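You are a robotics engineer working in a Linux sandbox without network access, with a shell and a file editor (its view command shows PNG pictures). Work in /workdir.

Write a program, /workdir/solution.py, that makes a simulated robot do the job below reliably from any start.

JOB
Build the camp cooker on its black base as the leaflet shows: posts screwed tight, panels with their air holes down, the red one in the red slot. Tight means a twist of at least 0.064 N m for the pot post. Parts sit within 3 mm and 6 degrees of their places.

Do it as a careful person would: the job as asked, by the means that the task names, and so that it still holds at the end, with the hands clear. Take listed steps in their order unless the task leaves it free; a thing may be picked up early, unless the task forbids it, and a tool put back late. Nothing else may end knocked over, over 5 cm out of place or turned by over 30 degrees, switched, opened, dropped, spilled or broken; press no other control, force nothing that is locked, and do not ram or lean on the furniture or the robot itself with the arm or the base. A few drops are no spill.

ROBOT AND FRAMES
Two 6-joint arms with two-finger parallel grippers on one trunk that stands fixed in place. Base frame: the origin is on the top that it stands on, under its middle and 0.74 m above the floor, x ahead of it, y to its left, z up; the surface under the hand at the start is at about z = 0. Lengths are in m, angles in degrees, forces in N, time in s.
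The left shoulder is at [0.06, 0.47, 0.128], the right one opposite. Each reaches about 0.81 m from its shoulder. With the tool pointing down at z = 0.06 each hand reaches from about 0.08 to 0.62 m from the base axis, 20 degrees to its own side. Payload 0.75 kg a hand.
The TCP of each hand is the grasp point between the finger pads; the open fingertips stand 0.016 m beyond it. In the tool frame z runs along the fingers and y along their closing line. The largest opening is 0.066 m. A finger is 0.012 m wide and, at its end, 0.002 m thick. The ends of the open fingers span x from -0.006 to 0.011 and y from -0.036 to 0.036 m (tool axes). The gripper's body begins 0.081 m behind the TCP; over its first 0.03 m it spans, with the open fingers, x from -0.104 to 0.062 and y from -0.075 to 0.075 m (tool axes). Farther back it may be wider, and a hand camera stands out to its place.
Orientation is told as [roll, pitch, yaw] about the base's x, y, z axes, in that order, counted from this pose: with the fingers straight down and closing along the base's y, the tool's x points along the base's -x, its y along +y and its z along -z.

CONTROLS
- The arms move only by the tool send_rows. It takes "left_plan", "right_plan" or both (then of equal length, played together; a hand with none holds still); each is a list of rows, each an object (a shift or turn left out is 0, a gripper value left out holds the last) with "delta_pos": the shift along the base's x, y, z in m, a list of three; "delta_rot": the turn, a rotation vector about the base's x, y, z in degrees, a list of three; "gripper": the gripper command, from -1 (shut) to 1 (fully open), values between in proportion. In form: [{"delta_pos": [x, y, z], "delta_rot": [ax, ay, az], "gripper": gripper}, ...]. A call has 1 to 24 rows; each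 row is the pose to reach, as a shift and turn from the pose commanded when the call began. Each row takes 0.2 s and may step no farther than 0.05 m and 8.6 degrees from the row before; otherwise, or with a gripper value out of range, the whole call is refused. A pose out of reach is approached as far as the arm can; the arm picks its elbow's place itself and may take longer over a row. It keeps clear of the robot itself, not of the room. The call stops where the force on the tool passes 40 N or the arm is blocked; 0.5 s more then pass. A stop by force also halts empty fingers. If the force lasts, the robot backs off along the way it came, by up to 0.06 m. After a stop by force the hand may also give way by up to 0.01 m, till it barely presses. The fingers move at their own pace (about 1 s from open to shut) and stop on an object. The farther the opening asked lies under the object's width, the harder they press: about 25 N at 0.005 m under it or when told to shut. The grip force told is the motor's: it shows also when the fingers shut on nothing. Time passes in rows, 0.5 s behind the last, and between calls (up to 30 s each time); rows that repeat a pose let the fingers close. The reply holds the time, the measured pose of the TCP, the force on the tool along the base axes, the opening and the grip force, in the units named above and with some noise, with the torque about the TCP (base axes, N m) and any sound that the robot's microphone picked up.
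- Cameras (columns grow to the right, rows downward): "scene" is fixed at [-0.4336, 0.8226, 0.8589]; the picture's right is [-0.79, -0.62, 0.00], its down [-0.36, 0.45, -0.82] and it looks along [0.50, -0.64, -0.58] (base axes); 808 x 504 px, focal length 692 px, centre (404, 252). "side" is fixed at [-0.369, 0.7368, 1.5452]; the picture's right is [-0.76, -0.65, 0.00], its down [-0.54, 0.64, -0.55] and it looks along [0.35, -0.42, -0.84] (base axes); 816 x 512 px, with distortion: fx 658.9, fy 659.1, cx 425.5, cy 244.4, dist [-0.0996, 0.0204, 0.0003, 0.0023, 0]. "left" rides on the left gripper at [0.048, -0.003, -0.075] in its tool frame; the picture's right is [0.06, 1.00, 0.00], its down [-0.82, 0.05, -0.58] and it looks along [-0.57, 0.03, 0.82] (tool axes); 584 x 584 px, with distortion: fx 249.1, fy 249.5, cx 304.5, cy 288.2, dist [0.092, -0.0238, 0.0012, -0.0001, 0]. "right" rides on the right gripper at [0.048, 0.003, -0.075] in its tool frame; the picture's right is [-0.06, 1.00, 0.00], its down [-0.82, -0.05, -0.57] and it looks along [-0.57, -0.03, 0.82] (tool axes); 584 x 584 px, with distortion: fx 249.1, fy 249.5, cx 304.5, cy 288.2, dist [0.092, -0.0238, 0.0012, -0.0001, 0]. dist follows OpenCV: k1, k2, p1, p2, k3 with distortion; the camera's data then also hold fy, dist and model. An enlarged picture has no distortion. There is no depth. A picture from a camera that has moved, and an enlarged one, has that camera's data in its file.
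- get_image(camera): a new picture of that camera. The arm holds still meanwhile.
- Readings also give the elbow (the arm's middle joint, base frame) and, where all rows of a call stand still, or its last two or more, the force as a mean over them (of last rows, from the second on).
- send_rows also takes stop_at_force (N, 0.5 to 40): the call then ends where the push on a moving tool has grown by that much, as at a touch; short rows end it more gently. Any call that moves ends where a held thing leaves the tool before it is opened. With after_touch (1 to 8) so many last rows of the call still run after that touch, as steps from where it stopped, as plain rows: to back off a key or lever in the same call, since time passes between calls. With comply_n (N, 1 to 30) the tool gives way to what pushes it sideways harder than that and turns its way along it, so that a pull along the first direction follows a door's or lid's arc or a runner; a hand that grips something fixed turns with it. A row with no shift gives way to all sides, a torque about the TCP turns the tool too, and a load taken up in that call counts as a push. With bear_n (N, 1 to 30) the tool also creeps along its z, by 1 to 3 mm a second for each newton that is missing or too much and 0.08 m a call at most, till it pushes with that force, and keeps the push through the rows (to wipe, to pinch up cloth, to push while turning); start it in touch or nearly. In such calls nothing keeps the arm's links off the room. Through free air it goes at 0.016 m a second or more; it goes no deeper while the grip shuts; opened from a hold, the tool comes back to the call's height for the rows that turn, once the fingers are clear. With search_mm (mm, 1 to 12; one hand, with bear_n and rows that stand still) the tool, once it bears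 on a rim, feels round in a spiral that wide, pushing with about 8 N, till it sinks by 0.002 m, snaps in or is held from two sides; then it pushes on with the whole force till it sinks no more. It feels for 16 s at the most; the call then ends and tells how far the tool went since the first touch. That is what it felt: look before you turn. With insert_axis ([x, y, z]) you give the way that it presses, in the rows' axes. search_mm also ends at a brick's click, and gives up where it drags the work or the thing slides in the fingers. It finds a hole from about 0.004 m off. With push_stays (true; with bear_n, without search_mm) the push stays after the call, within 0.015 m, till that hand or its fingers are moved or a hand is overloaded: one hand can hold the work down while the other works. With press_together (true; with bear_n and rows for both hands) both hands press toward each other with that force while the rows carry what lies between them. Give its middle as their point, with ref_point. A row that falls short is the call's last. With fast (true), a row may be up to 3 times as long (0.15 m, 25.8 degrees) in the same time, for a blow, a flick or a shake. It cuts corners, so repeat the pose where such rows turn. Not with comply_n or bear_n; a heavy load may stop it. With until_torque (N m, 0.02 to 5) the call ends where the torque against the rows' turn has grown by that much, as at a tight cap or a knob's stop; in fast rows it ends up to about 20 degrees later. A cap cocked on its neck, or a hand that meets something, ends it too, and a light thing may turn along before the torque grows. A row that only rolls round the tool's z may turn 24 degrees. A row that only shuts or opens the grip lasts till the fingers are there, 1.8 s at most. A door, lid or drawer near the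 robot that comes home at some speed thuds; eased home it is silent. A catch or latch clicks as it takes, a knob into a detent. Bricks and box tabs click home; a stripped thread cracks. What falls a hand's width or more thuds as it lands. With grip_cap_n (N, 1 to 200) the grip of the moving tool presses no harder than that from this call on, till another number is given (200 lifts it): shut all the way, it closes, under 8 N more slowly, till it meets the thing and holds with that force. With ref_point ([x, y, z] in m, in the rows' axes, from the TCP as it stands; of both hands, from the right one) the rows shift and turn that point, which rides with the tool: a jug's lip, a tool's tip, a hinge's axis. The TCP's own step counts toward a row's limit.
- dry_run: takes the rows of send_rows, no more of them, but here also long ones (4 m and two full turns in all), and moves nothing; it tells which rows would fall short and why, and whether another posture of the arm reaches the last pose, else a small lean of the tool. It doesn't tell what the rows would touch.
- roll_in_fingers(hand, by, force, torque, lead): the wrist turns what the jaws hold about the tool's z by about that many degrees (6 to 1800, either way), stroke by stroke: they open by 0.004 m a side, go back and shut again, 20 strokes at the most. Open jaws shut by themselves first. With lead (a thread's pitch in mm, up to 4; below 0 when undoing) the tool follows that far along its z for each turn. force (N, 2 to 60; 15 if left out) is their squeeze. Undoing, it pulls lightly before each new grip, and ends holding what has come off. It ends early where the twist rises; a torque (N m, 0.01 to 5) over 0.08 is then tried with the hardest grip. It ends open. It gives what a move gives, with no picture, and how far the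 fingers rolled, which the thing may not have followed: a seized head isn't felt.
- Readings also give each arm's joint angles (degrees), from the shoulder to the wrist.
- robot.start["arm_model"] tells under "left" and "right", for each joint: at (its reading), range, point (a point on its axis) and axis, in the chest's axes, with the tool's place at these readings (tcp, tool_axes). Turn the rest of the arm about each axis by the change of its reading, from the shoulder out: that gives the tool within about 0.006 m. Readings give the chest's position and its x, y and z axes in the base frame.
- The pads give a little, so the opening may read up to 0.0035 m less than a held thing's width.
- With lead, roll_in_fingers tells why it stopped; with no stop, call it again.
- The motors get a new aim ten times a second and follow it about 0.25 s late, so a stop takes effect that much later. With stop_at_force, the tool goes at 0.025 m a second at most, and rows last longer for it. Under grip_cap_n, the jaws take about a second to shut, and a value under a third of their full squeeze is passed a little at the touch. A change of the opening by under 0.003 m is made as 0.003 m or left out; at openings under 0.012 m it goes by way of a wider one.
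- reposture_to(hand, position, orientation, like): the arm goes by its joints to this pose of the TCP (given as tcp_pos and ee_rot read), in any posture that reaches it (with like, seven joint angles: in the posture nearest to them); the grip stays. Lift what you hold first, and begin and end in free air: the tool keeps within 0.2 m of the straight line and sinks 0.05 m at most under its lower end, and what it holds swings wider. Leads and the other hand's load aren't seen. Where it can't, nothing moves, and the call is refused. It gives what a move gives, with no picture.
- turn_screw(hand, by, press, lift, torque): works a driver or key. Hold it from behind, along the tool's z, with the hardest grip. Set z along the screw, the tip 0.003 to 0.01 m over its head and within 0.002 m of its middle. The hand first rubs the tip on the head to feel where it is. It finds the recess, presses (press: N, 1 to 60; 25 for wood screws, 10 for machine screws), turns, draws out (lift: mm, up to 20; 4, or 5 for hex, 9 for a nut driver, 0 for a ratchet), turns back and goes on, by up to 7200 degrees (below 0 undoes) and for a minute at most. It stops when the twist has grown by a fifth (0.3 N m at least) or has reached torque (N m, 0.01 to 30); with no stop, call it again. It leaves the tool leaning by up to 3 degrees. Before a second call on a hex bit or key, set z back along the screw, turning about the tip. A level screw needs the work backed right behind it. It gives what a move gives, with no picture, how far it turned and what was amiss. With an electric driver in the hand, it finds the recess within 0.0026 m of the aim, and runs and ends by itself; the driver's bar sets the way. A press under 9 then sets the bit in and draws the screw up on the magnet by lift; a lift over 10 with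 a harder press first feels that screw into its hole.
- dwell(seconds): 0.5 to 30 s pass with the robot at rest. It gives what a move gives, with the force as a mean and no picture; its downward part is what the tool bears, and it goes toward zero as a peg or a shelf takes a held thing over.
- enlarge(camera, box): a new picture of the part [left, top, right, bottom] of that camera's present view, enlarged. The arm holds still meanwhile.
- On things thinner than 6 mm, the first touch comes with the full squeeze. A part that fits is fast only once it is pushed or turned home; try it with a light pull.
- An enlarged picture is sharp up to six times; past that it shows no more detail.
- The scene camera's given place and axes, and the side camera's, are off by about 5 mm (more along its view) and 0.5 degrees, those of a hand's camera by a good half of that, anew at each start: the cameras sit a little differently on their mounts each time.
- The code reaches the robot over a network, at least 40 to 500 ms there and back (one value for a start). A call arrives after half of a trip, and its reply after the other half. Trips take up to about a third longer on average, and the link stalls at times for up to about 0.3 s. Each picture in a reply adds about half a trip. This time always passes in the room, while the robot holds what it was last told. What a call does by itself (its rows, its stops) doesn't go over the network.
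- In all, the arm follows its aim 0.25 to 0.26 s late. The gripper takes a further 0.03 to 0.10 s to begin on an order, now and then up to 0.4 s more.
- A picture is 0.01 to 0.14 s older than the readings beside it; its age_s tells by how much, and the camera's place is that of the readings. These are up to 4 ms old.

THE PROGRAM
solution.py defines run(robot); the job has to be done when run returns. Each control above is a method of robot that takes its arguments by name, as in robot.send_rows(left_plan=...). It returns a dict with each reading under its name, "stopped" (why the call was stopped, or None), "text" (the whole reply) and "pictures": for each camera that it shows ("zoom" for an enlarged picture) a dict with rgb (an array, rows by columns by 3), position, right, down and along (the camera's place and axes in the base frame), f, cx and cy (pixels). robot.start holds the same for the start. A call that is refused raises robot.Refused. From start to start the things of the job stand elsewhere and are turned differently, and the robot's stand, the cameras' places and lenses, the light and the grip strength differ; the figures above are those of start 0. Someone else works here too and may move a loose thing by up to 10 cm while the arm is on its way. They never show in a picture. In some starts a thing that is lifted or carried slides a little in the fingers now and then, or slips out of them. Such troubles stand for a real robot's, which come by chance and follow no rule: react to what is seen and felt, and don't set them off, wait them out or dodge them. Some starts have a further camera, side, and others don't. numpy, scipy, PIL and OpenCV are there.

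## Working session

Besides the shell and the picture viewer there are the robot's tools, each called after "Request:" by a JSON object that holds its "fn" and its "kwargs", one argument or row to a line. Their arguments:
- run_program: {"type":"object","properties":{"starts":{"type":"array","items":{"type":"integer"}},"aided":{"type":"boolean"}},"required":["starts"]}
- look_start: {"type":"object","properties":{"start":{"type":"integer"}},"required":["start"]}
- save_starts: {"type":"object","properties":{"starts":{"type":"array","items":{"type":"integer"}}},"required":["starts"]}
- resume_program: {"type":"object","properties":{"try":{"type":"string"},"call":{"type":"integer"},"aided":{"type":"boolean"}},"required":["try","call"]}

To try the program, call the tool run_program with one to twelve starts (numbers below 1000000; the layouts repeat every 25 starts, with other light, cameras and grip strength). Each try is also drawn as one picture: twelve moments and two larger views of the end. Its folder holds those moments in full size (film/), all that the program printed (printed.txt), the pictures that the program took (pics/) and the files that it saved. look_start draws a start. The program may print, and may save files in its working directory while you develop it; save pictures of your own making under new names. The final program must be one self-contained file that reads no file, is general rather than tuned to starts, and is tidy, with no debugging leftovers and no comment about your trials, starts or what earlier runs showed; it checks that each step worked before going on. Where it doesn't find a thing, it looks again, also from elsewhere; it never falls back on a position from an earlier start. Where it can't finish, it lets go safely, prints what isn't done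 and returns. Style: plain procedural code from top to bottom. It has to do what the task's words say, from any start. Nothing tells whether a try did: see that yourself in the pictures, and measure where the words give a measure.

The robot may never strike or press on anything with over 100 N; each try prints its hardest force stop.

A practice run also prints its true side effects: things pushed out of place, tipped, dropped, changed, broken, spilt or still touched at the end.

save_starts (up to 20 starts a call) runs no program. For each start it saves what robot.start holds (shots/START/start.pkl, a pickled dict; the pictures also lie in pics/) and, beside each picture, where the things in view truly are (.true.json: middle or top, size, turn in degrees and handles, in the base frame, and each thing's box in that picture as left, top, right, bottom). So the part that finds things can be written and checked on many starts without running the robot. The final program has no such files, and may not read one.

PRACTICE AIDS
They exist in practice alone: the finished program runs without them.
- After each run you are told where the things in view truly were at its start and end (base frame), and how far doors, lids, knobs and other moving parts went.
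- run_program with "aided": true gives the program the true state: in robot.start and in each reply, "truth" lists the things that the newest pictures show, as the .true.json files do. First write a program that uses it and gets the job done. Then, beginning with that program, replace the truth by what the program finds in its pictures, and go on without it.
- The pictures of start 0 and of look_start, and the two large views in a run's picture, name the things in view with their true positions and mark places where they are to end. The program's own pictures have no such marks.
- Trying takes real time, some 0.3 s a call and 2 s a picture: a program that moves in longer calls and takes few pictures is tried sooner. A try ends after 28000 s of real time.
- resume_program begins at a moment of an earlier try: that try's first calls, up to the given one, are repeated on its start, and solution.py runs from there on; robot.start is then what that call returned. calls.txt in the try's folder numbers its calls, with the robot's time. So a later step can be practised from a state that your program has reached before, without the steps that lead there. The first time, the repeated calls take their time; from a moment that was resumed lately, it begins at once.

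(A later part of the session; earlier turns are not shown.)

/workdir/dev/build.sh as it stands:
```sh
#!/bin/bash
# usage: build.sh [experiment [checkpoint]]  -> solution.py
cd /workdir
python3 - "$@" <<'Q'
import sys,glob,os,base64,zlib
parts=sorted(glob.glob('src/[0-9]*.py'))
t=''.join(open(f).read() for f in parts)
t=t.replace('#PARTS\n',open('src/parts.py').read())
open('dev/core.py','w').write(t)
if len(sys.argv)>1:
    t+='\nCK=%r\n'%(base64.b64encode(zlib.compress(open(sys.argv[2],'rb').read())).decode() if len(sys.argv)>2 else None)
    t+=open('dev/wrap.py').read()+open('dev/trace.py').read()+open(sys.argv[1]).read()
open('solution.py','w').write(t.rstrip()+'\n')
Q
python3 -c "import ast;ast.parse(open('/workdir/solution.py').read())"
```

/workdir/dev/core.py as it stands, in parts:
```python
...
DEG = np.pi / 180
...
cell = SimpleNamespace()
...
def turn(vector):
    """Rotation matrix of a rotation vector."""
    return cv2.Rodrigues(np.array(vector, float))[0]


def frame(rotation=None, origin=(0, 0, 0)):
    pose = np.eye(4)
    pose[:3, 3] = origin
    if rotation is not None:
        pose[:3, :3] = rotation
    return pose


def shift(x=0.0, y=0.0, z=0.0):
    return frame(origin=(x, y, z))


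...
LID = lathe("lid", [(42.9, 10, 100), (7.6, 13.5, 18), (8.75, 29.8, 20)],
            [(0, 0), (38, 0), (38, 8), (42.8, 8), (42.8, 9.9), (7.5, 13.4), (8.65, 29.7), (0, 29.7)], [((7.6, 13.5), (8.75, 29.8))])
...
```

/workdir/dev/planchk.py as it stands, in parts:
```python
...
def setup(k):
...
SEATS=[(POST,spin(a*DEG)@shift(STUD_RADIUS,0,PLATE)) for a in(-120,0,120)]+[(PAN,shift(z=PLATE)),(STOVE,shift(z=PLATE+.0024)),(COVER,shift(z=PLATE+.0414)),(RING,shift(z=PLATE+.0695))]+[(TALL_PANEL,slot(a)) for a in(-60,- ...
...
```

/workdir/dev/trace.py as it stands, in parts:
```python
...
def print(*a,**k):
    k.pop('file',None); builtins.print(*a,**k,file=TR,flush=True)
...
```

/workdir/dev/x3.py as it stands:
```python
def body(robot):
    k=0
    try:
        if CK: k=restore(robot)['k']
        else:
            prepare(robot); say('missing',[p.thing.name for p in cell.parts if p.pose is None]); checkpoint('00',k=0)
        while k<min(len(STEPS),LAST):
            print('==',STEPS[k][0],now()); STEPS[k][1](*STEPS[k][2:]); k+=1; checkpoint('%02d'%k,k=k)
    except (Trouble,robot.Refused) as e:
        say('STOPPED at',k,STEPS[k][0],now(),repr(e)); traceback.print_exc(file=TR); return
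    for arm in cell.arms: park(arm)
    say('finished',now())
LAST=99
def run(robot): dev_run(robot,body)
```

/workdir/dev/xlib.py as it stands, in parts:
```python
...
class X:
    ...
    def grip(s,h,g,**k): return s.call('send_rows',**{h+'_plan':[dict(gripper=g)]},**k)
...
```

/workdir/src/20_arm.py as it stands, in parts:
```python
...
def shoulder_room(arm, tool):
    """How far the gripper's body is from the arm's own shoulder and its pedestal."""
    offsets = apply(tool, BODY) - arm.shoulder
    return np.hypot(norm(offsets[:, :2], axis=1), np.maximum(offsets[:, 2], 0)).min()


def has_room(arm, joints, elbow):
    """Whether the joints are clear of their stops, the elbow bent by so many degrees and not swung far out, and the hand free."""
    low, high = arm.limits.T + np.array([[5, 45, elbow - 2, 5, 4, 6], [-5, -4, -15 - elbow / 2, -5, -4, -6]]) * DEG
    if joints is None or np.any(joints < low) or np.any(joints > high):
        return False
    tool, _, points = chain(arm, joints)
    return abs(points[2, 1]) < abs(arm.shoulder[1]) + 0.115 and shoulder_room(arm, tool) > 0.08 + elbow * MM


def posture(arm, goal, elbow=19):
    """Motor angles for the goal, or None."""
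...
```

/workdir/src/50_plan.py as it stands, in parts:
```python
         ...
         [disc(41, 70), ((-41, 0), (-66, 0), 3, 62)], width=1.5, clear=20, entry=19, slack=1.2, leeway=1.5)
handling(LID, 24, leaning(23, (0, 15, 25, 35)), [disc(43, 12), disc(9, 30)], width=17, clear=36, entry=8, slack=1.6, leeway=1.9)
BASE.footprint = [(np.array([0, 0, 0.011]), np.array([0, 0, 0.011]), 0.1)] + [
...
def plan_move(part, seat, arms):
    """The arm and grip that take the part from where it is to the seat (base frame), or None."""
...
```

```bash
cd /workdir && sed -i 's/shoulder_room(arm, tool) > 0.08 + elbow \* MM/shoulder_room(arm, tool) > 0.055 + elbow * MM/' src/20_arm.py && sed -i 's/leaning(23, (0, 15, 25, 35))/leaning(23, (-25, 0, 15, 20, 25, 35))/' src/50_plan.py && dev/build.sh && cat > tmp/lidplan2.py <<'E'
import sys; sys.path.insert(0,'/workdir/dev')
from planchk import *
rng=np.random.default_rng(1)
setup(0)
for th,seat in SEATS[:-1]:
    c=[p for p in cell.parts if p.thing is th and p.carrier is None]
    if c: c[0].pose,c[0].carrier=seat,'base'
part=[p for p in cell.parts if p.thing is LID][0]
for x in (0.12,0.16,0.2,0.24,0.3):
    o=''
    for y in (0.2,0.26,0.3,0.34,0.38,0.42,0.46):
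        part.pose=shift(x,y,0.007)@frame(turn([0,-13*DEG*(0.14<x<0.23),0]))
        pl=plan_move(part,SEATS[-1][1],cell.arms)
        if pl is None: o+='   NONE            '
        else:
            T=pl.start@pl.grip; q=posture(pl.arm,T); o+=f' {pl.cost:4.1f} l{np.degrees(np.arcsin(pl.grip[0,2])):3.0f} e{q[2]/DEG:.0f} r{shoulder_room(pl.arm,T):.2f}'
    print(x,o)
E
cd tmp; python3 lidplan2.py; python3 lidplan.py | grep -E '^(2|8|13|23|24) ' | cut -c80-
```

```text
0.12   4.6 l 25 e150 r0.14  4.6 l-25 e127 r0.19  4.6 l-25 e135 r0.15  6.5 l-25 e142 r0.11 14.0 l-25 e149 r0.08   NONE               NONE            
0.16   4.7 l 25 e145 r0.14  4.6 l-25 e128 r0.18  4.6 l-25 e135 r0.15  6.0 l-25 e143 r0.12 13.1 l-25 e149 r0.08   NONE               NONE            
0.2   4.5 l 25 e148 r0.14  4.6 l-25 e125 r0.20  4.6 l-25 e133 r0.16  4.6 l-25 e139 r0.14  6.9 l-25 e144 r0.11 11.1 l-25 e149 r0.09 14.0 l-25 e151 r0.08
0.24   4.4 l 25 e141 r0.19  4.6 l 25 e150 r0.14  4.6 l-25 e120 r0.22  4.6 l-25 e126 r0.19  4.6 l-25 e131 r0.17  4.6 l-25 e133 r0.16  4.6 l-25 e135 r0.15
0.3   4.3 l 25 e134 r0.23  4.4 l 25 e142 r0.19  4.4 l 25 e147 r0.16  4.6 l-25 e115 r0.24  4.6 l-25 e119 r0.22  4.6 l-25 e121 r0.21  4.6 l-25 e122 r0.21
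9 lid [0.17 0.34] left cost 6.3 pad [0. 0.] lean 25 elb 144 room 0.11
9 lid [0.2  0.37] left cost 6.7 pad [0. 0.] lean 25 elb 144 room 0.11
28 lid [0.23 0.44] left cost 6.2 pad [0. 0.] lean 25 elb 144 room 0.11
29 lid [0.22 0.35] left cost 4.6 pad [0. 0.] lean 25 elb 140 room 0.14
29 lid [0.21 0.35] left cost 4.6 pad [0. 0.] lean 25 elb 137 room 0.14
```

```bash
cd /workdir && dev/build.sh dev/x3.py
```

```text
(no output)
```

Request:
{"fn": "run_program", "kwargs": {
  "starts": [152,158,139,140,141,142,143,144,146,147,148,149],
  "aided": true
}}

```text
start 152: the program ran to its end; ended at 1255 s after 728 calls; force stops 0; side effects: none; picture: runs/034_start152/film.png
truly, at the start (base frame, m): priming pan middle [0.164, -0.205, 0.013], turned 167.0 degrees; red can stove middle [0.416, -0.244, 0.032], turned -176.0 degrees; copper filler cover middle [0.346, -0.207, 0.018], turned -73.0 degrees; pot ring middle [0.241, -0.333, 0.02], turned -178.0 degrees; blue brew pot middle [0.41, -0.359, 0.044], turned -90.0 degrees; blue brew lid middle [0.175, 0.337, 0.022], turned 166.0 degrees; low windscreen panel middle [0.4, 0.1, 0.032], turned 0.0 degrees; tall windscreen panel middle [0.4, 0.148, 0.052], turned 0.0 degrees; tall windscreen panel middle [0.4, 0.193, 0.052], turned 0.0 degrees; tall windscreen panel middle [0.4, 0.238, 0.052], turned 0.0 degrees; tall windscreen panel middle [0.4, 0.283, 0.052], turned 0.0 degrees; tall windscreen panel middle [0.4, 0.328, 0.052], turned 0.0 degrees; pot post middle [0.265, 0.095, 0.051], turned -90.0 degrees; pot post middle [0.265, 0.15, 0.051], turned -90.0 degrees; pot post middle [0.265, 0.205, 0.051], turned -90.0 degrees; cooker base middle [0.335, -0.055, 0.02], turned -90.0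 degrees
truly, at the end (base frame, m): priming pan middle [0.334, -0.056, 0.027], turned 170.0 degrees; red can stove middle [0.336, -0.054, 0.044], turned 140.0 degrees; copper filler cover middle [0.336, -0.056, 0.07], turned 47.0 degrees; pot ring middle [0.335, -0.055, 0.1], turned 151.0 degrees; blue brew pot middle [0.335, -0.071, 0.128], turned -89.0 degrees; blue brew lid middle [0.334, -0.056, 0.171], turned -28.0 degrees; low windscreen panel middle [0.256, -0.057, 0.042], turned -89.0 degrees; tall windscreen panel middle [0.374, -0.123, 0.062], turned -149.0 degrees; tall windscreen panel middle [0.295, -0.123, 0.062], turned -29.0 degrees; tall windscreen panel middle [0.412, -0.055, 0.062], turned -89.0 degrees; tall windscreen panel middle [0.373, 0.012, 0.062], turned -29.0 degrees; tall windscreen panel middle [0.294, 0.011, 0.062], turned -149.0 degrees; pot post middle [0.311, -0.097, 0.061], turned -120.0 degrees; pot post middle [0.381, -0.055, 0.061], turned -113.0 degrees; pot post middle [0.31, -0.015, 0.061], turned -105.0 degrees; green camp t-shirt middle [0.596, -0.485, 0.035], its own corners (two of the hem, then the upper outer ends) [[0.677, -0.489, 0.002], [0.601, -0.508, 0.001], [0.58, -0.386, 0.001], [0.657, -0.558, 0.003]], the middle of its top edge [0.504, -0.432, 0.002], 17% lying open
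missing []
 RECOVER pan c253 t498 Lost('the pan is not where it was') open 17.8
 look_for pan c255 t501 [165.5 -202.1 5.1]
   found [106.3 -221.8 -4.4] tilt 1
finished c728 t1255

start 158: the program ran to its end; ended at 1312 s after 805 calls; force stops 0; side effects: none; picture: runs/034_start158/film.png
truly, at the start (base frame, m): priming pan middle [0.218, -0.218, 0.017], turned -55.0 degrees; red can stove middle [0.413, -0.244, 0.032], turned -3.0 degrees; copper filler cover middle [0.34, -0.22, 0.018], turned -90.0 degrees; pot ring middle [0.26, -0.35, 0.02], turned -90.0 degrees; blue brew pot middle [0.41, -0.359, 0.044], turned -90.0 degrees; blue brew lid middle [0.198, 0.372, 0.023], turned 8.0 degrees; low windscreen panel middle [0.4, 0.1, 0.032], turned 0.0 degrees; tall windscreen panel middle [0.4, 0.148, 0.052], turned 0.0 degrees; tall windscreen panel middle [0.4, 0.193, 0.052], turned 0.0 degrees; tall windscreen panel middle [0.4, 0.238, 0.052], turned 0.0 degrees; tall windscreen panel middle [0.4, 0.283, 0.052], turned 0.0 degrees; tall windscreen panel middle [0.4, 0.328, 0.052], turned 0.0 degrees; pot post middle [0.265, 0.095, 0.051], turned -90.0 degrees; pot post middle [0.265, 0.15, 0.051], turned -90.0 degrees; pot post middle [0.265, 0.205, 0.051], turned -90.0 degrees; cooker base middle [0.335, -0.055, 0.02], turned -90.0 degrees
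truly, at the end (base frame, m): priming pan middle [0.334, -0.057, 0.027], turned -31.0 degrees; red can stove middle [0.336, -0.056, 0.044], turned -56.0 degrees; copper filler cover middle [0.336, -0.055, 0.07], turned -105.0 degrees; pot ring middle [0.334, -0.056, 0.1], turned -90.0 degrees; blue brew pot middle [0.336, -0.072, 0.128], turned -89.0 degrees; blue brew lid middle [0.335, -0.056, 0.171], turned 142.0 degrees; low windscreen panel middle [0.256, -0.056, 0.042], turned -89.0 degrees; tall windscreen panel middle [0.373, -0.124, 0.062], turned -149.0 degrees; tall windscreen panel middle [0.296, -0.124, 0.062], turned -29.0 degrees; tall windscreen panel middle [0.412, -0.055, 0.062], turned -89.0 degrees; tall windscreen panel middle [0.373, 0.011, 0.062], turned -29.0 degrees; tall windscreen panel middle [0.294, 0.011, 0.062], turned -149.0 degrees; pot post middle [0.311, -0.097, 0.061], turned -123.0 degrees; pot post middle [0.381, -0.056, 0.061], turned -76.0 degrees; pot post middle [0.31, -0.016, 0.061], turned -120.0 degrees; cooker base middle [0.334, -0.056, 0.02], turned -90.0 degrees
missing []
finished c805 t1312

start 139: the program ran to its end; ended at 1538 s after 750 calls; force stops 0; side effects: none; picture: runs/034_start139/film.png
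truly, at the start (base frame, m): priming pan middle [0.183, -0.114, 0.017], turned -25.0 degrees; red can stove middle [0.4, -0.255, 0.032], turned -90.0 degrees; copper filler cover middle [0.34, -0.22, 0.018], turned -90.0 degrees; pot ring middle [0.204, -0.325, 0.02], turned 87.0 degrees; blue brew pot middle [0.41, -0.36, 0.044], turned -90.0 degrees; blue brew lid middle [0.221, 0.298, 0.024], turned -172.0 degrees; low windscreen panel middle [0.4, 0.1, 0.032], turned 0.0 degrees; tall windscreen panel middle [0.4, 0.147, 0.052], turned 0.0 degrees; tall windscreen panel middle [0.4, 0.192, 0.052], turned 0.0 degrees; tall windscreen panel middle [0.4, 0.237, 0.052], turned 0.0 degrees; tall windscreen panel middle [0.4, 0.282, 0.052], turned 0.0 degrees; tall windscreen panel middle [0.4, 0.327, 0.052], turned 0.0 degrees; pot post middle [0.265, 0.095, 0.051], turned -90.0 degrees; pot post middle [0.265, 0.15, 0.051], turned -90.0 degrees; pot post middle [0.265, 0.205, 0.051], turned -90.0 degrees; cooker base middle [0.335, -0.055, 0.02], turned -90.0 degrees
truly, at the end (base frame, m): priming pan middle [0.334, -0.058, 0.027], turned 1.0 degrees; red can stove middle [0.335, -0.057, 0.044], turned -151.0 degrees; copper filler cover middle [0.334, -0.057, 0.07], turned -106.0 degrees; pot ring middle [0.335, -0.057, 0.1], turned 29.0 degrees; blue brew pot middle [0.334, -0.071, 0.128], turned -91.0 degrees; blue brew lid middle [0.334, -0.056, 0.171], turned -23.0 degrees; low windscreen panel middle [0.257, -0.056, 0.042], turned -90.0 degrees; tall windscreen panel middle [0.372, -0.125, 0.062], turned -150.0 degrees; tall windscreen panel middle [0.294, -0.124, 0.062], turned -30.0 degrees; tall windscreen panel middle [0.412, -0.058, 0.062],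 turned -90.0 degrees; tall windscreen panel middle [0.375, 0.01, 0.062], turned -30.0 degrees; tall windscreen panel middle [0.297, 0.011, 0.062], turned -150.0 degrees; pot post middle [0.311, -0.097, 0.061], turned -121.0 degrees; pot post middle [0.381, -0.058, 0.061], turned -76.0 degrees; pot post middle [0.311, -0.016, 0.061], turned -106.0 degrees; cooker base middle [0.334, -0.057, 0.02], turned -91.0 degrees
missing []
finished c750 t1538

start 140: the program ran to its end; ended at 1141 s after 591 calls; force stops 0; side effects: none; picture: runs/034_start140/film.png
truly, at the start (base frame, m): priming pan middle [0.15, -0.129, 0.008], turned 76.0 degrees; red can stove middle [0.43, -0.22, 0.032], turned -90.0 degrees; copper filler cover middle [0.34, -0.22, 0.018], turned -90.0 degrees; pot ring middle [0.223, -0.368, 0.02], turned -25.0 degrees; blue brew pot middle [0.41, -0.36, 0.044], turned -90.0 degrees; blue brew lid middle [0.158, 0.277, 0.02], turned -98.0 degrees; low windscreen panel middle [0.4, 0.1, 0.032], turned 0.0 degrees; tall windscreen panel middle [0.4, 0.147, 0.052], turned 0.0 degrees; tall windscreen panel middle [0.4, 0.192, 0.052], turned 0.0 degrees; tall windscreen panel middle [0.4, 0.237, 0.052], turned 0.0 degrees; tall windscreen panel middle [0.4, 0.282, 0.052], turned 0.0 degrees; tall windscreen panel middle [0.4, 0.327, 0.052], turned 0.0 degrees; pot post middle [0.265, 0.095, 0.051], turned -90.0 degrees; pot post middle [0.265, 0.15, 0.051], turned -90.0 degrees; pot post middle [0.265, 0.205, 0.051], turned -90.0 degrees; cooker base middle [0.335, -0.055, 0.02], turned -90.0 degrees
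truly, at the end (base frame, m): priming pan middle [0.334, -0.056, 0.027], turned 102.0 degrees; red can stove middle [0.335, -0.054, 0.044], turned -1.0 degrees; copper filler cover middle [0.333, -0.055, 0.07], turned -165.0 degrees; pot ring middle [0.334, -0.054, 0.1], turned 30.0 degrees; blue brew pot middle [0.41, -0.36, 0.044], turned -90.0 degrees; blue brew lid middle [0.157, 0.277, 0.02], turned -98.0 degrees; low windscreen panel middle [0.4, 0.1, 0.032], turned 0.0 degrees; tall windscreen panel middle [0.278, 0.043, 0.023], turned -154.0 degrees; tall windscreen panel middle [0.4, 0.194, 0.051], turned 0.0 degrees; tall windscreen panel middle [0.4, 0.239, 0.051], turned 0.0 degrees; tall windscreen panel middle [0.4, 0.284, 0.051], turned 0.0 degrees; tall windscreen panel middle [0.4, 0.329, 0.051], turned 0.0 degrees; pot post middle [0.311, -0.096, 0.061], turned -120.0 degrees; pot post middle [0.381, -0.055, 0.061], turned -73.0 degrees; pot post middle [0.31, -0.015, 0.061], turned -89.0 degrees; cooker base middle [0.334, -0.055, 0.02], turned -90.0 degrees
missing []
 RECOVER ring c331 t638 Lost('the ring is not where it was') open 17.5
 look_for ring c333 t642 [219.5 -363.9 9.3]
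   found [299.0 -381.9 9.1] tilt 0
 RECOVER tall panel c421 t795 Trouble('the tall panel does not show in the fingers') open 0.7
 look_for tall panel c435 t823 [288.4 13.8 18.8]
   found [387.8 153.9 9.0] tilt 0
 RECOVER tall panel c484 t928 Lost('the tall panel is not where it was') open 22.3
 look_for tall panel c486 t932 [387.8 153.9 9.0]
   found [388.3 154.4 9.0] tilt 0
 RECOVER tall panel c496 t952 Lost('the tall panel is not where it was') open 22.6
 look_for tall panel c498 t956 [388.3 154.4 9.0]
   found [388.5 154.6 9.0] tilt 0
 RECOVER tall panel c508 t977 Lost('the tall panel is not where it was') open 22.1
 look_for tall panel c510 t980 [388.5 154.6 9.0]
   found [387.9 154.8 9.0] tilt 0
 RECOVER tall panel c520 t1001 Lost('the tall panel is not where it was') open 22.6
 look_for tall panel c522 t1004 [387.9 154.8 9.0]
   found [388.0 154.5 9.0] tilt 0
 RECOVER tall panel c532 t1025 Lost('the tall panel is not where it was') open 22.1
 look_for tall panel c534 t1028 [388.0 154.5 9.0]
   found [391.7 154.3 9.0] tilt 0
 RECOVER tall panel c544 t1049 Lost('the tall panel is not where it was') open 22.3
 look_for tall panel c546 t1053 [391.7 154.3 9.0]
STOPPED at 10 tall panel at -60 degrees c591 t1141 Trouble('the tall panel was not found')

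start 141: the program ran to its end; ended at 1278 s after 751 calls; force stops 0; side effects: none; picture: runs/034_start141/film.png
truly, at the start (base frame, m): priming pan middle [0.175, -0.153, 0.015], turned 180.0 degrees; red can stove middle [0.418, -0.257, 0.032], turned 172.0 degrees; copper filler cover middle [0.34, -0.22, 0.018], turned -90.0 degrees; pot ring middle [0.214, -0.339, 0.02], turned 161.0 degrees; blue brew pot middle [0.41, -0.359, 0.044], turned -90.0 degrees; blue brew lid middle [0.157, 0.265, 0.02], turned 105.0 degrees; low windscreen panel middle [0.4, 0.1, 0.032], turned 0.0 degrees; tall windscreen panel middle [0.4, 0.148, 0.052], turned 0.0 degrees; tall windscreen panel middle [0.4, 0.193, 0.052], turned 0.0 degrees; tall windscreen panel middle [0.4, 0.238, 0.052], turned 0.0 degrees; tall windscreen panel middle [0.4, 0.283, 0.052], turned 0.0 degrees; tall windscreen panel middle [0.4, 0.328, 0.052], turned 0.0 degrees; pot post middle [0.265, 0.095, 0.051], turned -90.0 degrees; pot post middle [0.265, 0.15, 0.051], turned -90.0 degrees; pot post middle [0.265, 0.205, 0.051], turned -90.0 degrees; cooker base middle [0.335, -0.055, 0.02], turned -90.0 degrees
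truly, at the end (base frame, m): priming pan middle [0.333, -0.057, 0.027], turned 141.0 degrees; red can stove middle [0.334, -0.056, 0.044], turned -112.0 degrees; copper filler cover middle [0.335, -0.055, 0.07], turned -104.0 degrees; pot ring middle [0.335, -0.057, 0.1], turned 150.0 degrees; blue brew pot middle [0.41, -0.359, 0.044], turned -90.0 degrees; blue brew lid middle [0.156, 0.265, 0.02], turned 105.0 degrees; low windscreen panel middle [0.4, 0.1, 0.032], turned 0.0 degrees; tall windscreen panel middle [0.373, -0.124, 0.062], turned -149.0 degrees; tall windscreen panel middle [0.298, -0.12, 0.061], turned -30.0 degrees; tall windscreen panel middle [0.407, 0.264, 0.046], turned 0.0 degrees; tall windscreen panel middle [0.4, 0.285, 0.051], turned 0.0 degrees; tall windscreen panel middle [0.4, 0.329, 0.051], turned 0.0 degrees; pot post middle [0.311, -0.097, 0.061], turned -119.0 degrees; pot post middle [0.381, -0.056, 0.061], turned 15.0 degrees; pot post middle [0.311, -0.016, 0.061], turned -132.0 degrees; cooker base middle [0.334, -0.056, 0.02], turned -90.0 degrees
missing []
 RECOVER tall panel c532 t849 Lost('a part slipped out of the left hand') open 0.0
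 look_for tall panel c534 t852 [391.4 253.6 41.2]
   found [397.3 174.1 9.0] tilt 0
 RECOVER tall panel c544 t873 Lost('the tall panel is not where it was') open 22.4
 look_for tall panel c546 t876 [397.3 174.1 9.0]
   found [391.8 162.1 9.0] tilt 0
 RECOVER tall panel c556 t896 Lost('the tall panel is not where it was') open 21.6
 look_for tall panel c558 t899 [391.8 162.1 9.0]
   found [390.6 232.6 9.0] tilt 0
 RECOVER tall panel c568 t920 Lost('the tall panel is not where it was') open 22.0
 look_for tall panel c570 t923 [390.6 232.6 9.0]
   found [388.4 258.7 9.0] tilt 0
 RECOVER tall panel c618 t1020 Lost('the tall panel is not where it was') open 22.4
 look_for tall panel c620 t1023 [388.4 258.7 9.0]
   found [388.8 258.9 9.0] tilt 0
 RECOVER tall panel c668 t1122 Lost('the tall panel is not where it was') open 22.6
 look_for tall panel c670 t1125 [388.8 258.9 9.0]
   found [392.9 244.5 9.0] tilt 0
 RECOVER tall panel c680 t1146 Lost('the tall panel is not where it was') open 21.6
 look_for tall panel c682 t1149 [392.9 244.5 9.0]
   found [395.1 243.5 9.0] tilt 0
 RECOVER tall panel c692 t1170 Lost('the tall panel is not where it was') open 22.2
 look_for tall panel c694 t1173 [395.1 243.5 9.0]
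   found [377.1 67.9 9.0] tilt 0
 RECOVER tall panel c704 t1194 Lost('the tall panel is not where it was') open 22.6
 look_for tall panel c706 t1196 [377.1 67.9 9.0]
   found [389.4 157.4 9.0] tilt 0
STOPPED at 12 tall panel at 0 degrees c751 t1277 Trouble('the tall panel would not stay in its seat')

start 142: the program ran to its end; ended at 1576 s after 854 calls; force stops 0; side effects: none; picture: runs/034_start142/film.png
truly, at the start (base frame, m): priming pan middle [0.171, -0.083, 0.014], turned -71.0 degrees; red can stove middle [0.43, -0.22, 0.032], turned -90.0 degrees; copper filler cover middle [0.34, -0.22, 0.018], turned -90.0 degrees; pot ring middle [0.193, -0.292, 0.02], turned -50.0 degrees; blue brew pot middle [0.41, -0.36, 0.044], turned -90.0 degrees; blue brew lid middle [0.235, 0.356, 0.024], turned 120.0 degrees; low windscreen panel middle [0.4, 0.1, 0.032], turned 0.0 degrees; tall windscreen panel middle [0.4, 0.147, 0.052], turned 0.0 degrees; tall windscreen panel middle [0.4, 0.192, 0.052], turned 0.0 degrees; tall windscreen panel middle [0.4, 0.237, 0.052], turned 0.0 degrees; tall windscreen panel middle [0.4, 0.282, 0.052], turned 0.0 degrees; tall windscreen panel middle [0.4, 0.327, 0.052], turned 0.0 degrees; pot post middle [0.265, 0.095, 0.051], turned -90.0 degrees; pot post middle [0.265, 0.15, 0.051], turned -90.0 degrees; pot post middle [0.265, 0.205, 0.051], turned -90.0 degrees; cooker base middle [0.335, -0.055, 0.02], turned -90.0 degrees
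truly, at the end (base frame, m): priming pan middle [0.335, -0.059, 0.027], turned -52.0 degrees; red can stove middle [0.335, -0.058, 0.044], turned -124.0 degrees; copper filler cover middle [0.336, -0.057, 0.07], turned -124.0 degrees; pot ring middle [0.334, -0.057, 0.1], turned -92.0 degrees; blue brew pot middle [0.334, -0.073, 0.128], turned -92.0 degrees; blue brew lid middle [0.333, -0.059, 0.171], turned 14.0 degrees; low windscreen panel middle [0.257, -0.056, 0.042], turned -91.0 degrees; tall windscreen panel middle [0.372, -0.126, 0.062], turned 29.0 degrees; tall windscreen panel middle [0.294, -0.125, 0.062], turned -31.0 degrees; tall windscreen panel middle [0.412, -0.061, 0.062], turned -91.0 degrees; tall windscreen panel middle [0.376, 0.008, 0.062], turned -31.0 degrees; tall windscreen panel middle [0.297, 0.011, 0.062], turned -151.0 degrees; pot post middle [0.31, -0.098, 0.061], turned -124.0 degrees; pot post middle [0.381, -0.059, 0.061], turned -78.0 degrees; pot post middle [0.312, -0.017, 0.061], turned -107.0 degrees; cooker base middle [0.334, -0.058, 0.02], turned -92.0 degrees
missing []
 RECOVER cover c309 t636 Lost('the cover is not where it was') open 25.4
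 look_for cover c311 t640 [344.6 -224.2 9.4]
   found [265.2 -222.9 10.9] tilt 1
finished c854 t1576

start 143: the program ran to its end; ended at 1359 s after 798 calls; force stops 0; side effects: none; picture: runs/034_start143/film.png
truly, at the start (base frame, m): priming pan middle [0.163, -0.127, 0.013], turned 31.0 degrees; red can stove middle [0.43, -0.17, 0.032], turned -90.0 degrees; copper filler cover middle [0.34, -0.17, 0.018], turned -90.0 degrees; pot ring middle [0.177, -0.334, 0.019], turned 64.0 degrees; blue brew pot middle [0.41, -0.31, 0.044], turned -90.0 degrees; blue brew lid middle [0.227, 0.377, 0.024], turned -45.0 degrees; low windscreen panel middle [0.4, 0.15, 0.032], turned 0.0 degrees; tall windscreen panel middle [0.4, 0.197, 0.052], turned 0.0 degrees; tall windscreen panel middle [0.4, 0.242, 0.052], turned 0.0 degrees; tall windscreen panel middle [0.4, 0.287, 0.052], turned 0.0 degrees; tall windscreen panel middle [0.4, 0.332, 0.052], turned 0.0 degrees; tall windscreen panel middle [0.4, 0.377, 0.052], turned 0.0 degrees; pot post middle [0.265, 0.145, 0.051], turned -90.0 degrees; pot post middle [0.265, 0.2, 0.051], turned -90.0 degrees; pot post middle [0.265, 0.255, 0.051], turned -90.0 degrees; cooker base middle [0.335, -0.005, 0.02], turned -90.0 degrees
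truly, at the end (base frame, m): priming pan middle [0.334, -0.007, 0.027], turned -10.0 degrees; red can stove middle [0.334, -0.005, 0.044], turned -77.0 degrees; copper filler cover middle [0.335, -0.005, 0.07], turned -46.0 degrees; pot ring middle [0.335, -0.007, 0.1], turned 149.0 degrees; blue brew pot middle [0.334, -0.021, 0.128], turned -91.0 degrees; blue brew lid middle [0.334, -0.007, 0.171], turned 59.0 degrees; low windscreen panel middle [0.256, -0.004, 0.042], turned -91.0 degrees; tall windscreen panel middle [0.372, -0.075, 0.062], turned -151.0 degrees; tall windscreen panel middle [0.294, -0.074, 0.062], turned -31.0 degrees; tall windscreen panel middle [0.412, -0.009, 0.062], turned -90.0 degrees; tall windscreen panel middle [0.374, 0.06, 0.062], turned -30.0 degrees; tall windscreen panel middle [0.296, 0.062, 0.062], turned 30.0 degrees; pot post middle [0.31, -0.047, 0.061], turned -84.0 degrees; pot post middle [0.381, -0.008, 0.061], turned -60.0 degrees; pot post middle [0.311, 0.035, 0.061], turned -136.0 degrees; green camp t-shirt middle [0.596, -0.435, 0.035], its own corners (two of the hem, then the upper outer ends) [[0.677, -0.44, 0.002], [0.601, -0.458, 0.001], [0.58, -0.336, 0.001], [0.657, -0.508, 0.003]], the middle of its top edge [0.504, -0.383, 0.002], 17% lying open
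missing []
finished c798 t1358

start 144: the program ran to its end; ended at 1358 s after 851 calls; force stops 0; side effects: none; picture: runs/034_start144/film.png
truly, at the start (base frame, m): priming pan middle [0.189, -0.143, 0.017], turned 97.0 degrees; red can stove middle [0.43, -0.22, 0.032], turned -90.0 degrees; copper filler cover middle [0.34, -0.22, 0.018], turned -90.0 degrees; pot ring middle [0.222, -0.399, 0.02], turned -72.0 degrees; blue brew pot middle [0.41, -0.359, 0.044], turned -90.0 degrees; blue brew lid middle [0.234, 0.39, 0.02], turned 30.0 degrees; low windscreen panel middle [0.4, 0.1, 0.032], turned 0.0 degrees; tall windscreen panel middle [0.4, 0.148, 0.052], turned 0.0 degrees; tall windscreen panel middle [0.4, 0.193, 0.052], turned 0.0 degrees; tall windscreen panel middle [0.4, 0.238, 0.052], turned 0.0 degrees; tall windscreen panel middle [0.4, 0.283, 0.052], turned 0.0 degrees; tall windscreen panel middle [0.4, 0.328, 0.052], turned 0.0 degrees; pot post middle [0.265, 0.095, 0.051], turned -90.0 degrees; pot post middle [0.265, 0.15, 0.051], turned -90.0 degrees; pot post middle [0.265, 0.205, 0.051], turned -90.0 degrees; cooker base middle [0.335, -0.055, 0.02], turned -90.0 degrees
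truly, at the end (base frame, m): priming pan middle [0.334, -0.056, 0.027], turned 112.0 degrees; red can stove middle [0.333, -0.057, 0.044], turned -133.0 degrees; copper filler cover middle [0.335, -0.057, 0.07], turned -105.0 degrees; pot ring middle [0.334, -0.058, 0.1], turned 29.0 degrees; blue brew pot middle [0.334, -0.072, 0.128], turned -91.0 degrees; blue brew lid middle [0.334, -0.058, 0.171], turned 151.0 degrees; low windscreen panel middle [0.257, -0.057, 0.042], turned -91.0 degrees; tall windscreen panel middle [0.372, -0.126, 0.062], turned -150.0 degrees; tall windscreen panel middle [0.294, -0.124, 0.062], turned -30.0 degrees; tall windscreen panel middle [0.412, -0.058, 0.062], turned -90.0 degrees; tall windscreen panel middle [0.374, 0.01, 0.062], turned -30.0 degrees; tall windscreen panel middle [0.296, 0.01, 0.062], turned -150.0 degrees; pot post middle [0.31, -0.098, 0.061], turned -124.0 degrees; pot post middle [0.381, -0.058, 0.061], turned 75.0 degrees; pot post middle [0.311, -0.016, 0.061], turned -122.0 degrees; green camp t-shirt middle [0.596, -0.485, 0.035], its own corners (two of the hem, then the upper outer ends) [[0.677, -0.489, 0.002], [0.601, -0.508, 0.001], [0.58, -0.386, 0.001], [0.657, -0.558, 0.003]], the middle of its top edge [0.504, -0.432, 0.002], 17% lying open
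missing []
finished c851 t1358

start 146: the program ran to its end; ended at 1460 s after 783 calls; force stops 0; side effects: none; picture: runs/034_start146/film.png
truly, at the start (base frame, m): priming pan middle [0.164, -0.096, 0.013], turned -87.0 degrees; red can stove middle [0.422, -0.249, 0.032], turned -87.0 degrees; copper filler cover middle [0.34, -0.22, 0.018], turned -90.0 degrees; pot ring middle [0.224, -0.337, 0.02], turned -166.0 degrees; blue brew pot middle [0.41, -0.36, 0.044], turned -90.0 degrees; blue brew lid middle [0.165, 0.263, 0.021], turned 165.0 degrees; low windscreen panel middle [0.4, 0.1, 0.032], turned 0.0 degrees; tall windscreen panel middle [0.4, 0.147, 0.052], turned 0.0 degrees; tall windscreen panel middle [0.4, 0.192, 0.052], turned 0.0 degrees; tall windscreen panel middle [0.4, 0.237, 0.052], turned 0.0 degrees; tall windscreen panel middle [0.4, 0.282, 0.052], turned 0.0 degrees; tall windscreen panel middle [0.4, 0.327, 0.052], turned 0.0 degrees; pot post middle [0.265, 0.095, 0.051], turned -90.0 degrees; pot post middle [0.265, 0.15, 0.051], turned -90.0 degrees; pot post middle [0.265, 0.205, 0.051], turned -90.0 degrees; cooker base middle [0.335, -0.055, 0.02], turned -90.0 degrees
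truly, at the end (base frame, m): priming pan middle [0.334, -0.057, 0.027], turned 16.0 degrees; red can stove middle [0.336, -0.056, 0.044], turned -132.0 degrees; copper filler cover middle [0.337, -0.056, 0.07], turned -105.0 degrees; pot ring middle [0.336, -0.056, 0.1], turned 150.0 degrees; blue brew pot middle [0.335, -0.071, 0.128], turned -90.0 degrees; blue brew lid middle [0.334, -0.057, 0.171], turned -14.0 degrees; low windscreen panel middle [0.257, -0.055, 0.042], turned -89.0 degrees; tall windscreen panel middle [0.373, -0.124, 0.062], turned -149.0 degrees; tall windscreen panel middle [0.296, -0.124, 0.062], turned -29.0 degrees; tall windscreen panel middle [0.413, -0.055, 0.062], turned -89.0 degrees; tall windscreen panel middle [0.374, 0.012, 0.062], turned -29.0 degrees; tall windscreen panel middle [0.296, 0.012, 0.062], turned -149.0 degrees; pot post middle [0.311, -0.097, 0.061], turned -121.0 degrees; pot post middle [0.382, -0.056, 0.061], turned -82.0 degrees; pot post middle [0.311, -0.015, 0.061], turned -121.0 degrees; cooker base middle [0.335, -0.056, 0.02], turned -90.0 degrees
missing []
 RECOVER pan c259 t554 Lost('the pan is not in the fingers') open 0.4
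 look_for pan c261 t558 [162.4 -95.5 4.3]
   found [161.7 -94.7 0.1] tilt 10
finished c783 t1460

start 147: the program ran to its end; ended at 1782 s after 931 calls; force stops 0; side effects: none; picture: runs/034_start147/film.png
truly, at the start (base frame, m): priming pan middle [0.173, -0.043, 0.015], turned 48.0 degrees; red can stove middle [0.43, -0.17, 0.032], turned -90.0 degrees; copper filler cover middle [0.34, -0.17, 0.018], turned -90.0 degrees; pot ring middle [0.207, -0.358, 0.02], turned 57.0 degrees; blue brew pot middle [0.41, -0.309, 0.044], turned -90.0 degrees; blue brew lid middle [0.229, 0.367, 0.024], turned -33.0 degrees; low windscreen panel middle [0.4, 0.15, 0.032], turned 0.0 degrees; tall windscreen panel middle [0.4, 0.198, 0.052], turned 0.0 degrees; tall windscreen panel middle [0.4, 0.243, 0.052], turned 0.0 degrees; tall windscreen panel middle [0.4, 0.288, 0.052], turned 0.0 degrees; tall windscreen panel middle [0.4, 0.333, 0.052], turned 0.0 degrees; tall windscreen panel middle [0.4, 0.378, 0.052], turned 0.0 degrees; pot post middle [0.265, 0.145, 0.051], turned -90.0 degrees; pot post middle [0.265, 0.2, 0.051], turned -90.0 degrees; pot post middle [0.265, 0.255, 0.051], turned -90.0 degrees; cooker base middle [0.335, -0.005, 0.02], turned -90.0 degrees
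truly, at the end (base frame, m): priming pan middle [0.335, -0.006, 0.027], turned 1.0 degrees; red can stove middle [0.335, -0.005, 0.044], turned -30.0 degrees; copper filler cover middle [0.336, -0.005, 0.07], turned -105.0 degrees; pot ring middle [0.336, -0.005, 0.1], turned 150.0 degrees; blue brew pot middle [0.335, -0.019, 0.128], turned -91.0 degrees; blue brew lid middle [0.335, -0.004, 0.171], turned 72.0 degrees; low windscreen panel middle [0.257, -0.004, 0.042], turned -90.0 degrees; tall windscreen panel middle [0.374, -0.073, 0.062], turned 31.0 degrees; tall windscreen panel middle [0.296, -0.073, 0.062], turned -29.0 degrees; tall windscreen panel middle [0.413, -0.005, 0.062], turned -89.0 degrees; tall windscreen panel middle [0.373, 0.063, 0.062], turned -29.0 degrees; tall windscreen panel middle [0.296, 0.063, 0.062], turned -149.0 degrees; pot post middle [0.311, -0.046, 0.061], turned -75.0 degrees; pot post middle [0.382, -0.005, 0.061], turned -88.0 degrees; pot post middle [0.311, 0.036, 0.061], turned -120.0 degrees; green camp t-shirt middle [0.596, -0.435, 0.035], its own corners (two of the hem, then the upper outer ends) [[0.677, -0.439, 0.002], [0.601, -0.458, 0.001], [0.58, -0.336, 0.001], [0.657, -0.508, 0.003]], the middle of its top edge [0.504, -0.382, 0.002], 17% lying open
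missing ['ring']
 look_for ring c402 t815 None
   found [206.7 -354.6 9.8] tilt 1
finished c931 t1782

start 148: the program ran to its end; ended at 1428 s after 789 calls; force stops 0; side effects: none; picture: runs/034_start148/film.png
truly, at the start (base frame, m): priming pan middle [0.177, 0.084, 0.015], turned -178.0 degrees; red can stove middle [0.421, -0.256, 0.032], turned 166.0 degrees; copper filler cover middle [0.34, -0.22, 0.018], turned -90.0 degrees; pot ring middle [0.238, -0.34, 0.02], turned 94.0 degrees; blue brew pot middle [0.41, -0.359, 0.044], turned -90.0 degrees; blue brew lid middle [0.219, 0.351, 0.024], turned -116.0 degrees; low windscreen panel middle [0.4, 0.1, 0.032], turned 0.0 degrees; tall windscreen panel middle [0.4, 0.148, 0.052], turned 0.0 degrees; tall windscreen panel middle [0.4, 0.193, 0.052], turned 0.0 degrees; tall windscreen panel middle [0.4, 0.238, 0.052], turned 0.0 degrees; tall windscreen panel middle [0.4, 0.283, 0.052], turned 0.0 degrees; tall windscreen panel middle [0.4, 0.328, 0.052], turned 0.0 degrees; pot post middle [0.265, 0.095, 0.051], turned -90.0 degrees; pot post middle [0.265, 0.15, 0.051], turned -90.0 degrees; pot post middle [0.265, 0.205, 0.051], turned -90.0 degrees; cooker base middle [0.335, -0.055, 0.02], turned -90.0 degrees
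truly, at the end (base frame, m): priming pan middle [0.335, -0.055, 0.027], turned 134.0 degrees; red can stove middle [0.334, -0.055, 0.044], turned -118.0 degrees; copper filler cover middle [0.335, -0.056, 0.07], turned -106.0 degrees; pot ring middle [0.334, -0.055, 0.1], turned 150.0 degrees; blue brew pot middle [0.335, -0.069, 0.128], turned -90.0 degrees; blue brew lid middle [0.336, -0.054, 0.171], turned 18.0 degrees; low windscreen panel middle [0.257, -0.056, 0.042], turned -90.0 degrees; tall windscreen panel middle [0.375, -0.123, 0.062], turned -149.0 degrees; tall windscreen panel middle [0.297, -0.124, 0.062], turned -29.0 degrees; tall windscreen panel middle [0.413, -0.056, 0.062], turned -89.0 degrees; tall windscreen panel middle [0.374, 0.012, 0.062], turned -29.0 degrees; tall windscreen panel middle [0.295, 0.012, 0.062], turned -149.0 degrees; pot post middle [0.311, -0.097, 0.061], turned -120.0 degrees; pot post middle [0.382, -0.056, 0.061], turned -85.0 degrees; pot post middle [0.311, -0.015, 0.061], turned -126.0 degrees; cooker base middle [0.335, -0.056, 0.02], turned -90.0 degrees
missing []
finished c789 t1428

start 149: the program ran to its end; ended at 1487 s after 826 calls; force stops 0; side effects: none; picture: runs/034_start149/film.png
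truly, at the start (base frame, m): priming pan middle [0.17, -0.159, 0.014], turned -172.0 degrees; red can stove middle [0.43, -0.22, 0.032], turned -90.0 degrees; copper filler cover middle [0.346, -0.259, 0.018], turned 82.0 degrees; pot ring middle [0.203, -0.331, 0.02], turned 121.0 degrees; blue brew pot middle [0.41, -0.359, 0.044], turned -90.0 degrees; blue brew lid middle [0.21, 0.346, 0.024], turned -167.0 degrees; low windscreen panel middle [0.4, 0.1, 0.032], turned 0.0 degrees; tall windscreen panel middle [0.4, 0.148, 0.052], turned 0.0 degrees; tall windscreen panel middle [0.4, 0.193, 0.052], turned 0.0 degrees; tall windscreen panel middle [0.4, 0.238, 0.052], turned 0.0 degrees; tall windscreen panel middle [0.4, 0.283, 0.052], turned 0.0 degrees; tall windscreen panel middle [0.4, 0.328, 0.052], turned 0.0 degrees; pot post middle [0.265, 0.095, 0.051], turned -90.0 degrees; pot post middle [0.265, 0.15, 0.051], turned -90.0 degrees; pot post middle [0.265, 0.205, 0.051], turned -90.0 degrees; cooker base middle [0.335, -0.055, 0.02], turned -90.0 degrees
truly, at the end (base frame, m): priming pan middle [0.336, -0.056, 0.027], turned 150.0 degrees; red can stove middle [0.337, -0.055, 0.044], turned -121.0 degrees; copper filler cover middle [0.338, -0.054, 0.07], turned 141.0 degrees; pot ring middle [0.336, -0.055, 0.1], turned 29.0 degrees; blue brew pot middle [0.334, -0.071, 0.128], turned -98.0 degrees; blue brew lid middle [0.335, -0.057, 0.171], turned -17.0 degrees; low windscreen panel middle [0.258, -0.054, 0.042], turned -90.0 degrees; tall windscreen panel middle [0.375, -0.123, 0.062], turned -150.0 degrees; tall windscreen panel middle [0.297, -0.123, 0.062], turned -30.0 degrees; tall windscreen panel middle [0.414, -0.056, 0.062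], turned -90.0 degrees; tall windscreen panel middle [0.376, 0.012, 0.062], turned -30.0 degrees; tall windscreen panel middle [0.298, 0.013, 0.062], turned -150.0 degrees; pot post middle [0.312, -0.096, 0.061], turned -124.0 degrees; pot post middle [0.383, -0.056, 0.061], turned -59.0 degrees; pot post middle [0.313, -0.014, 0.061], turned -120.0 degrees; cooker base middle [0.336, -0.055, 0.02], turned -90.0 degrees
missing []
finished c826 t1487
```

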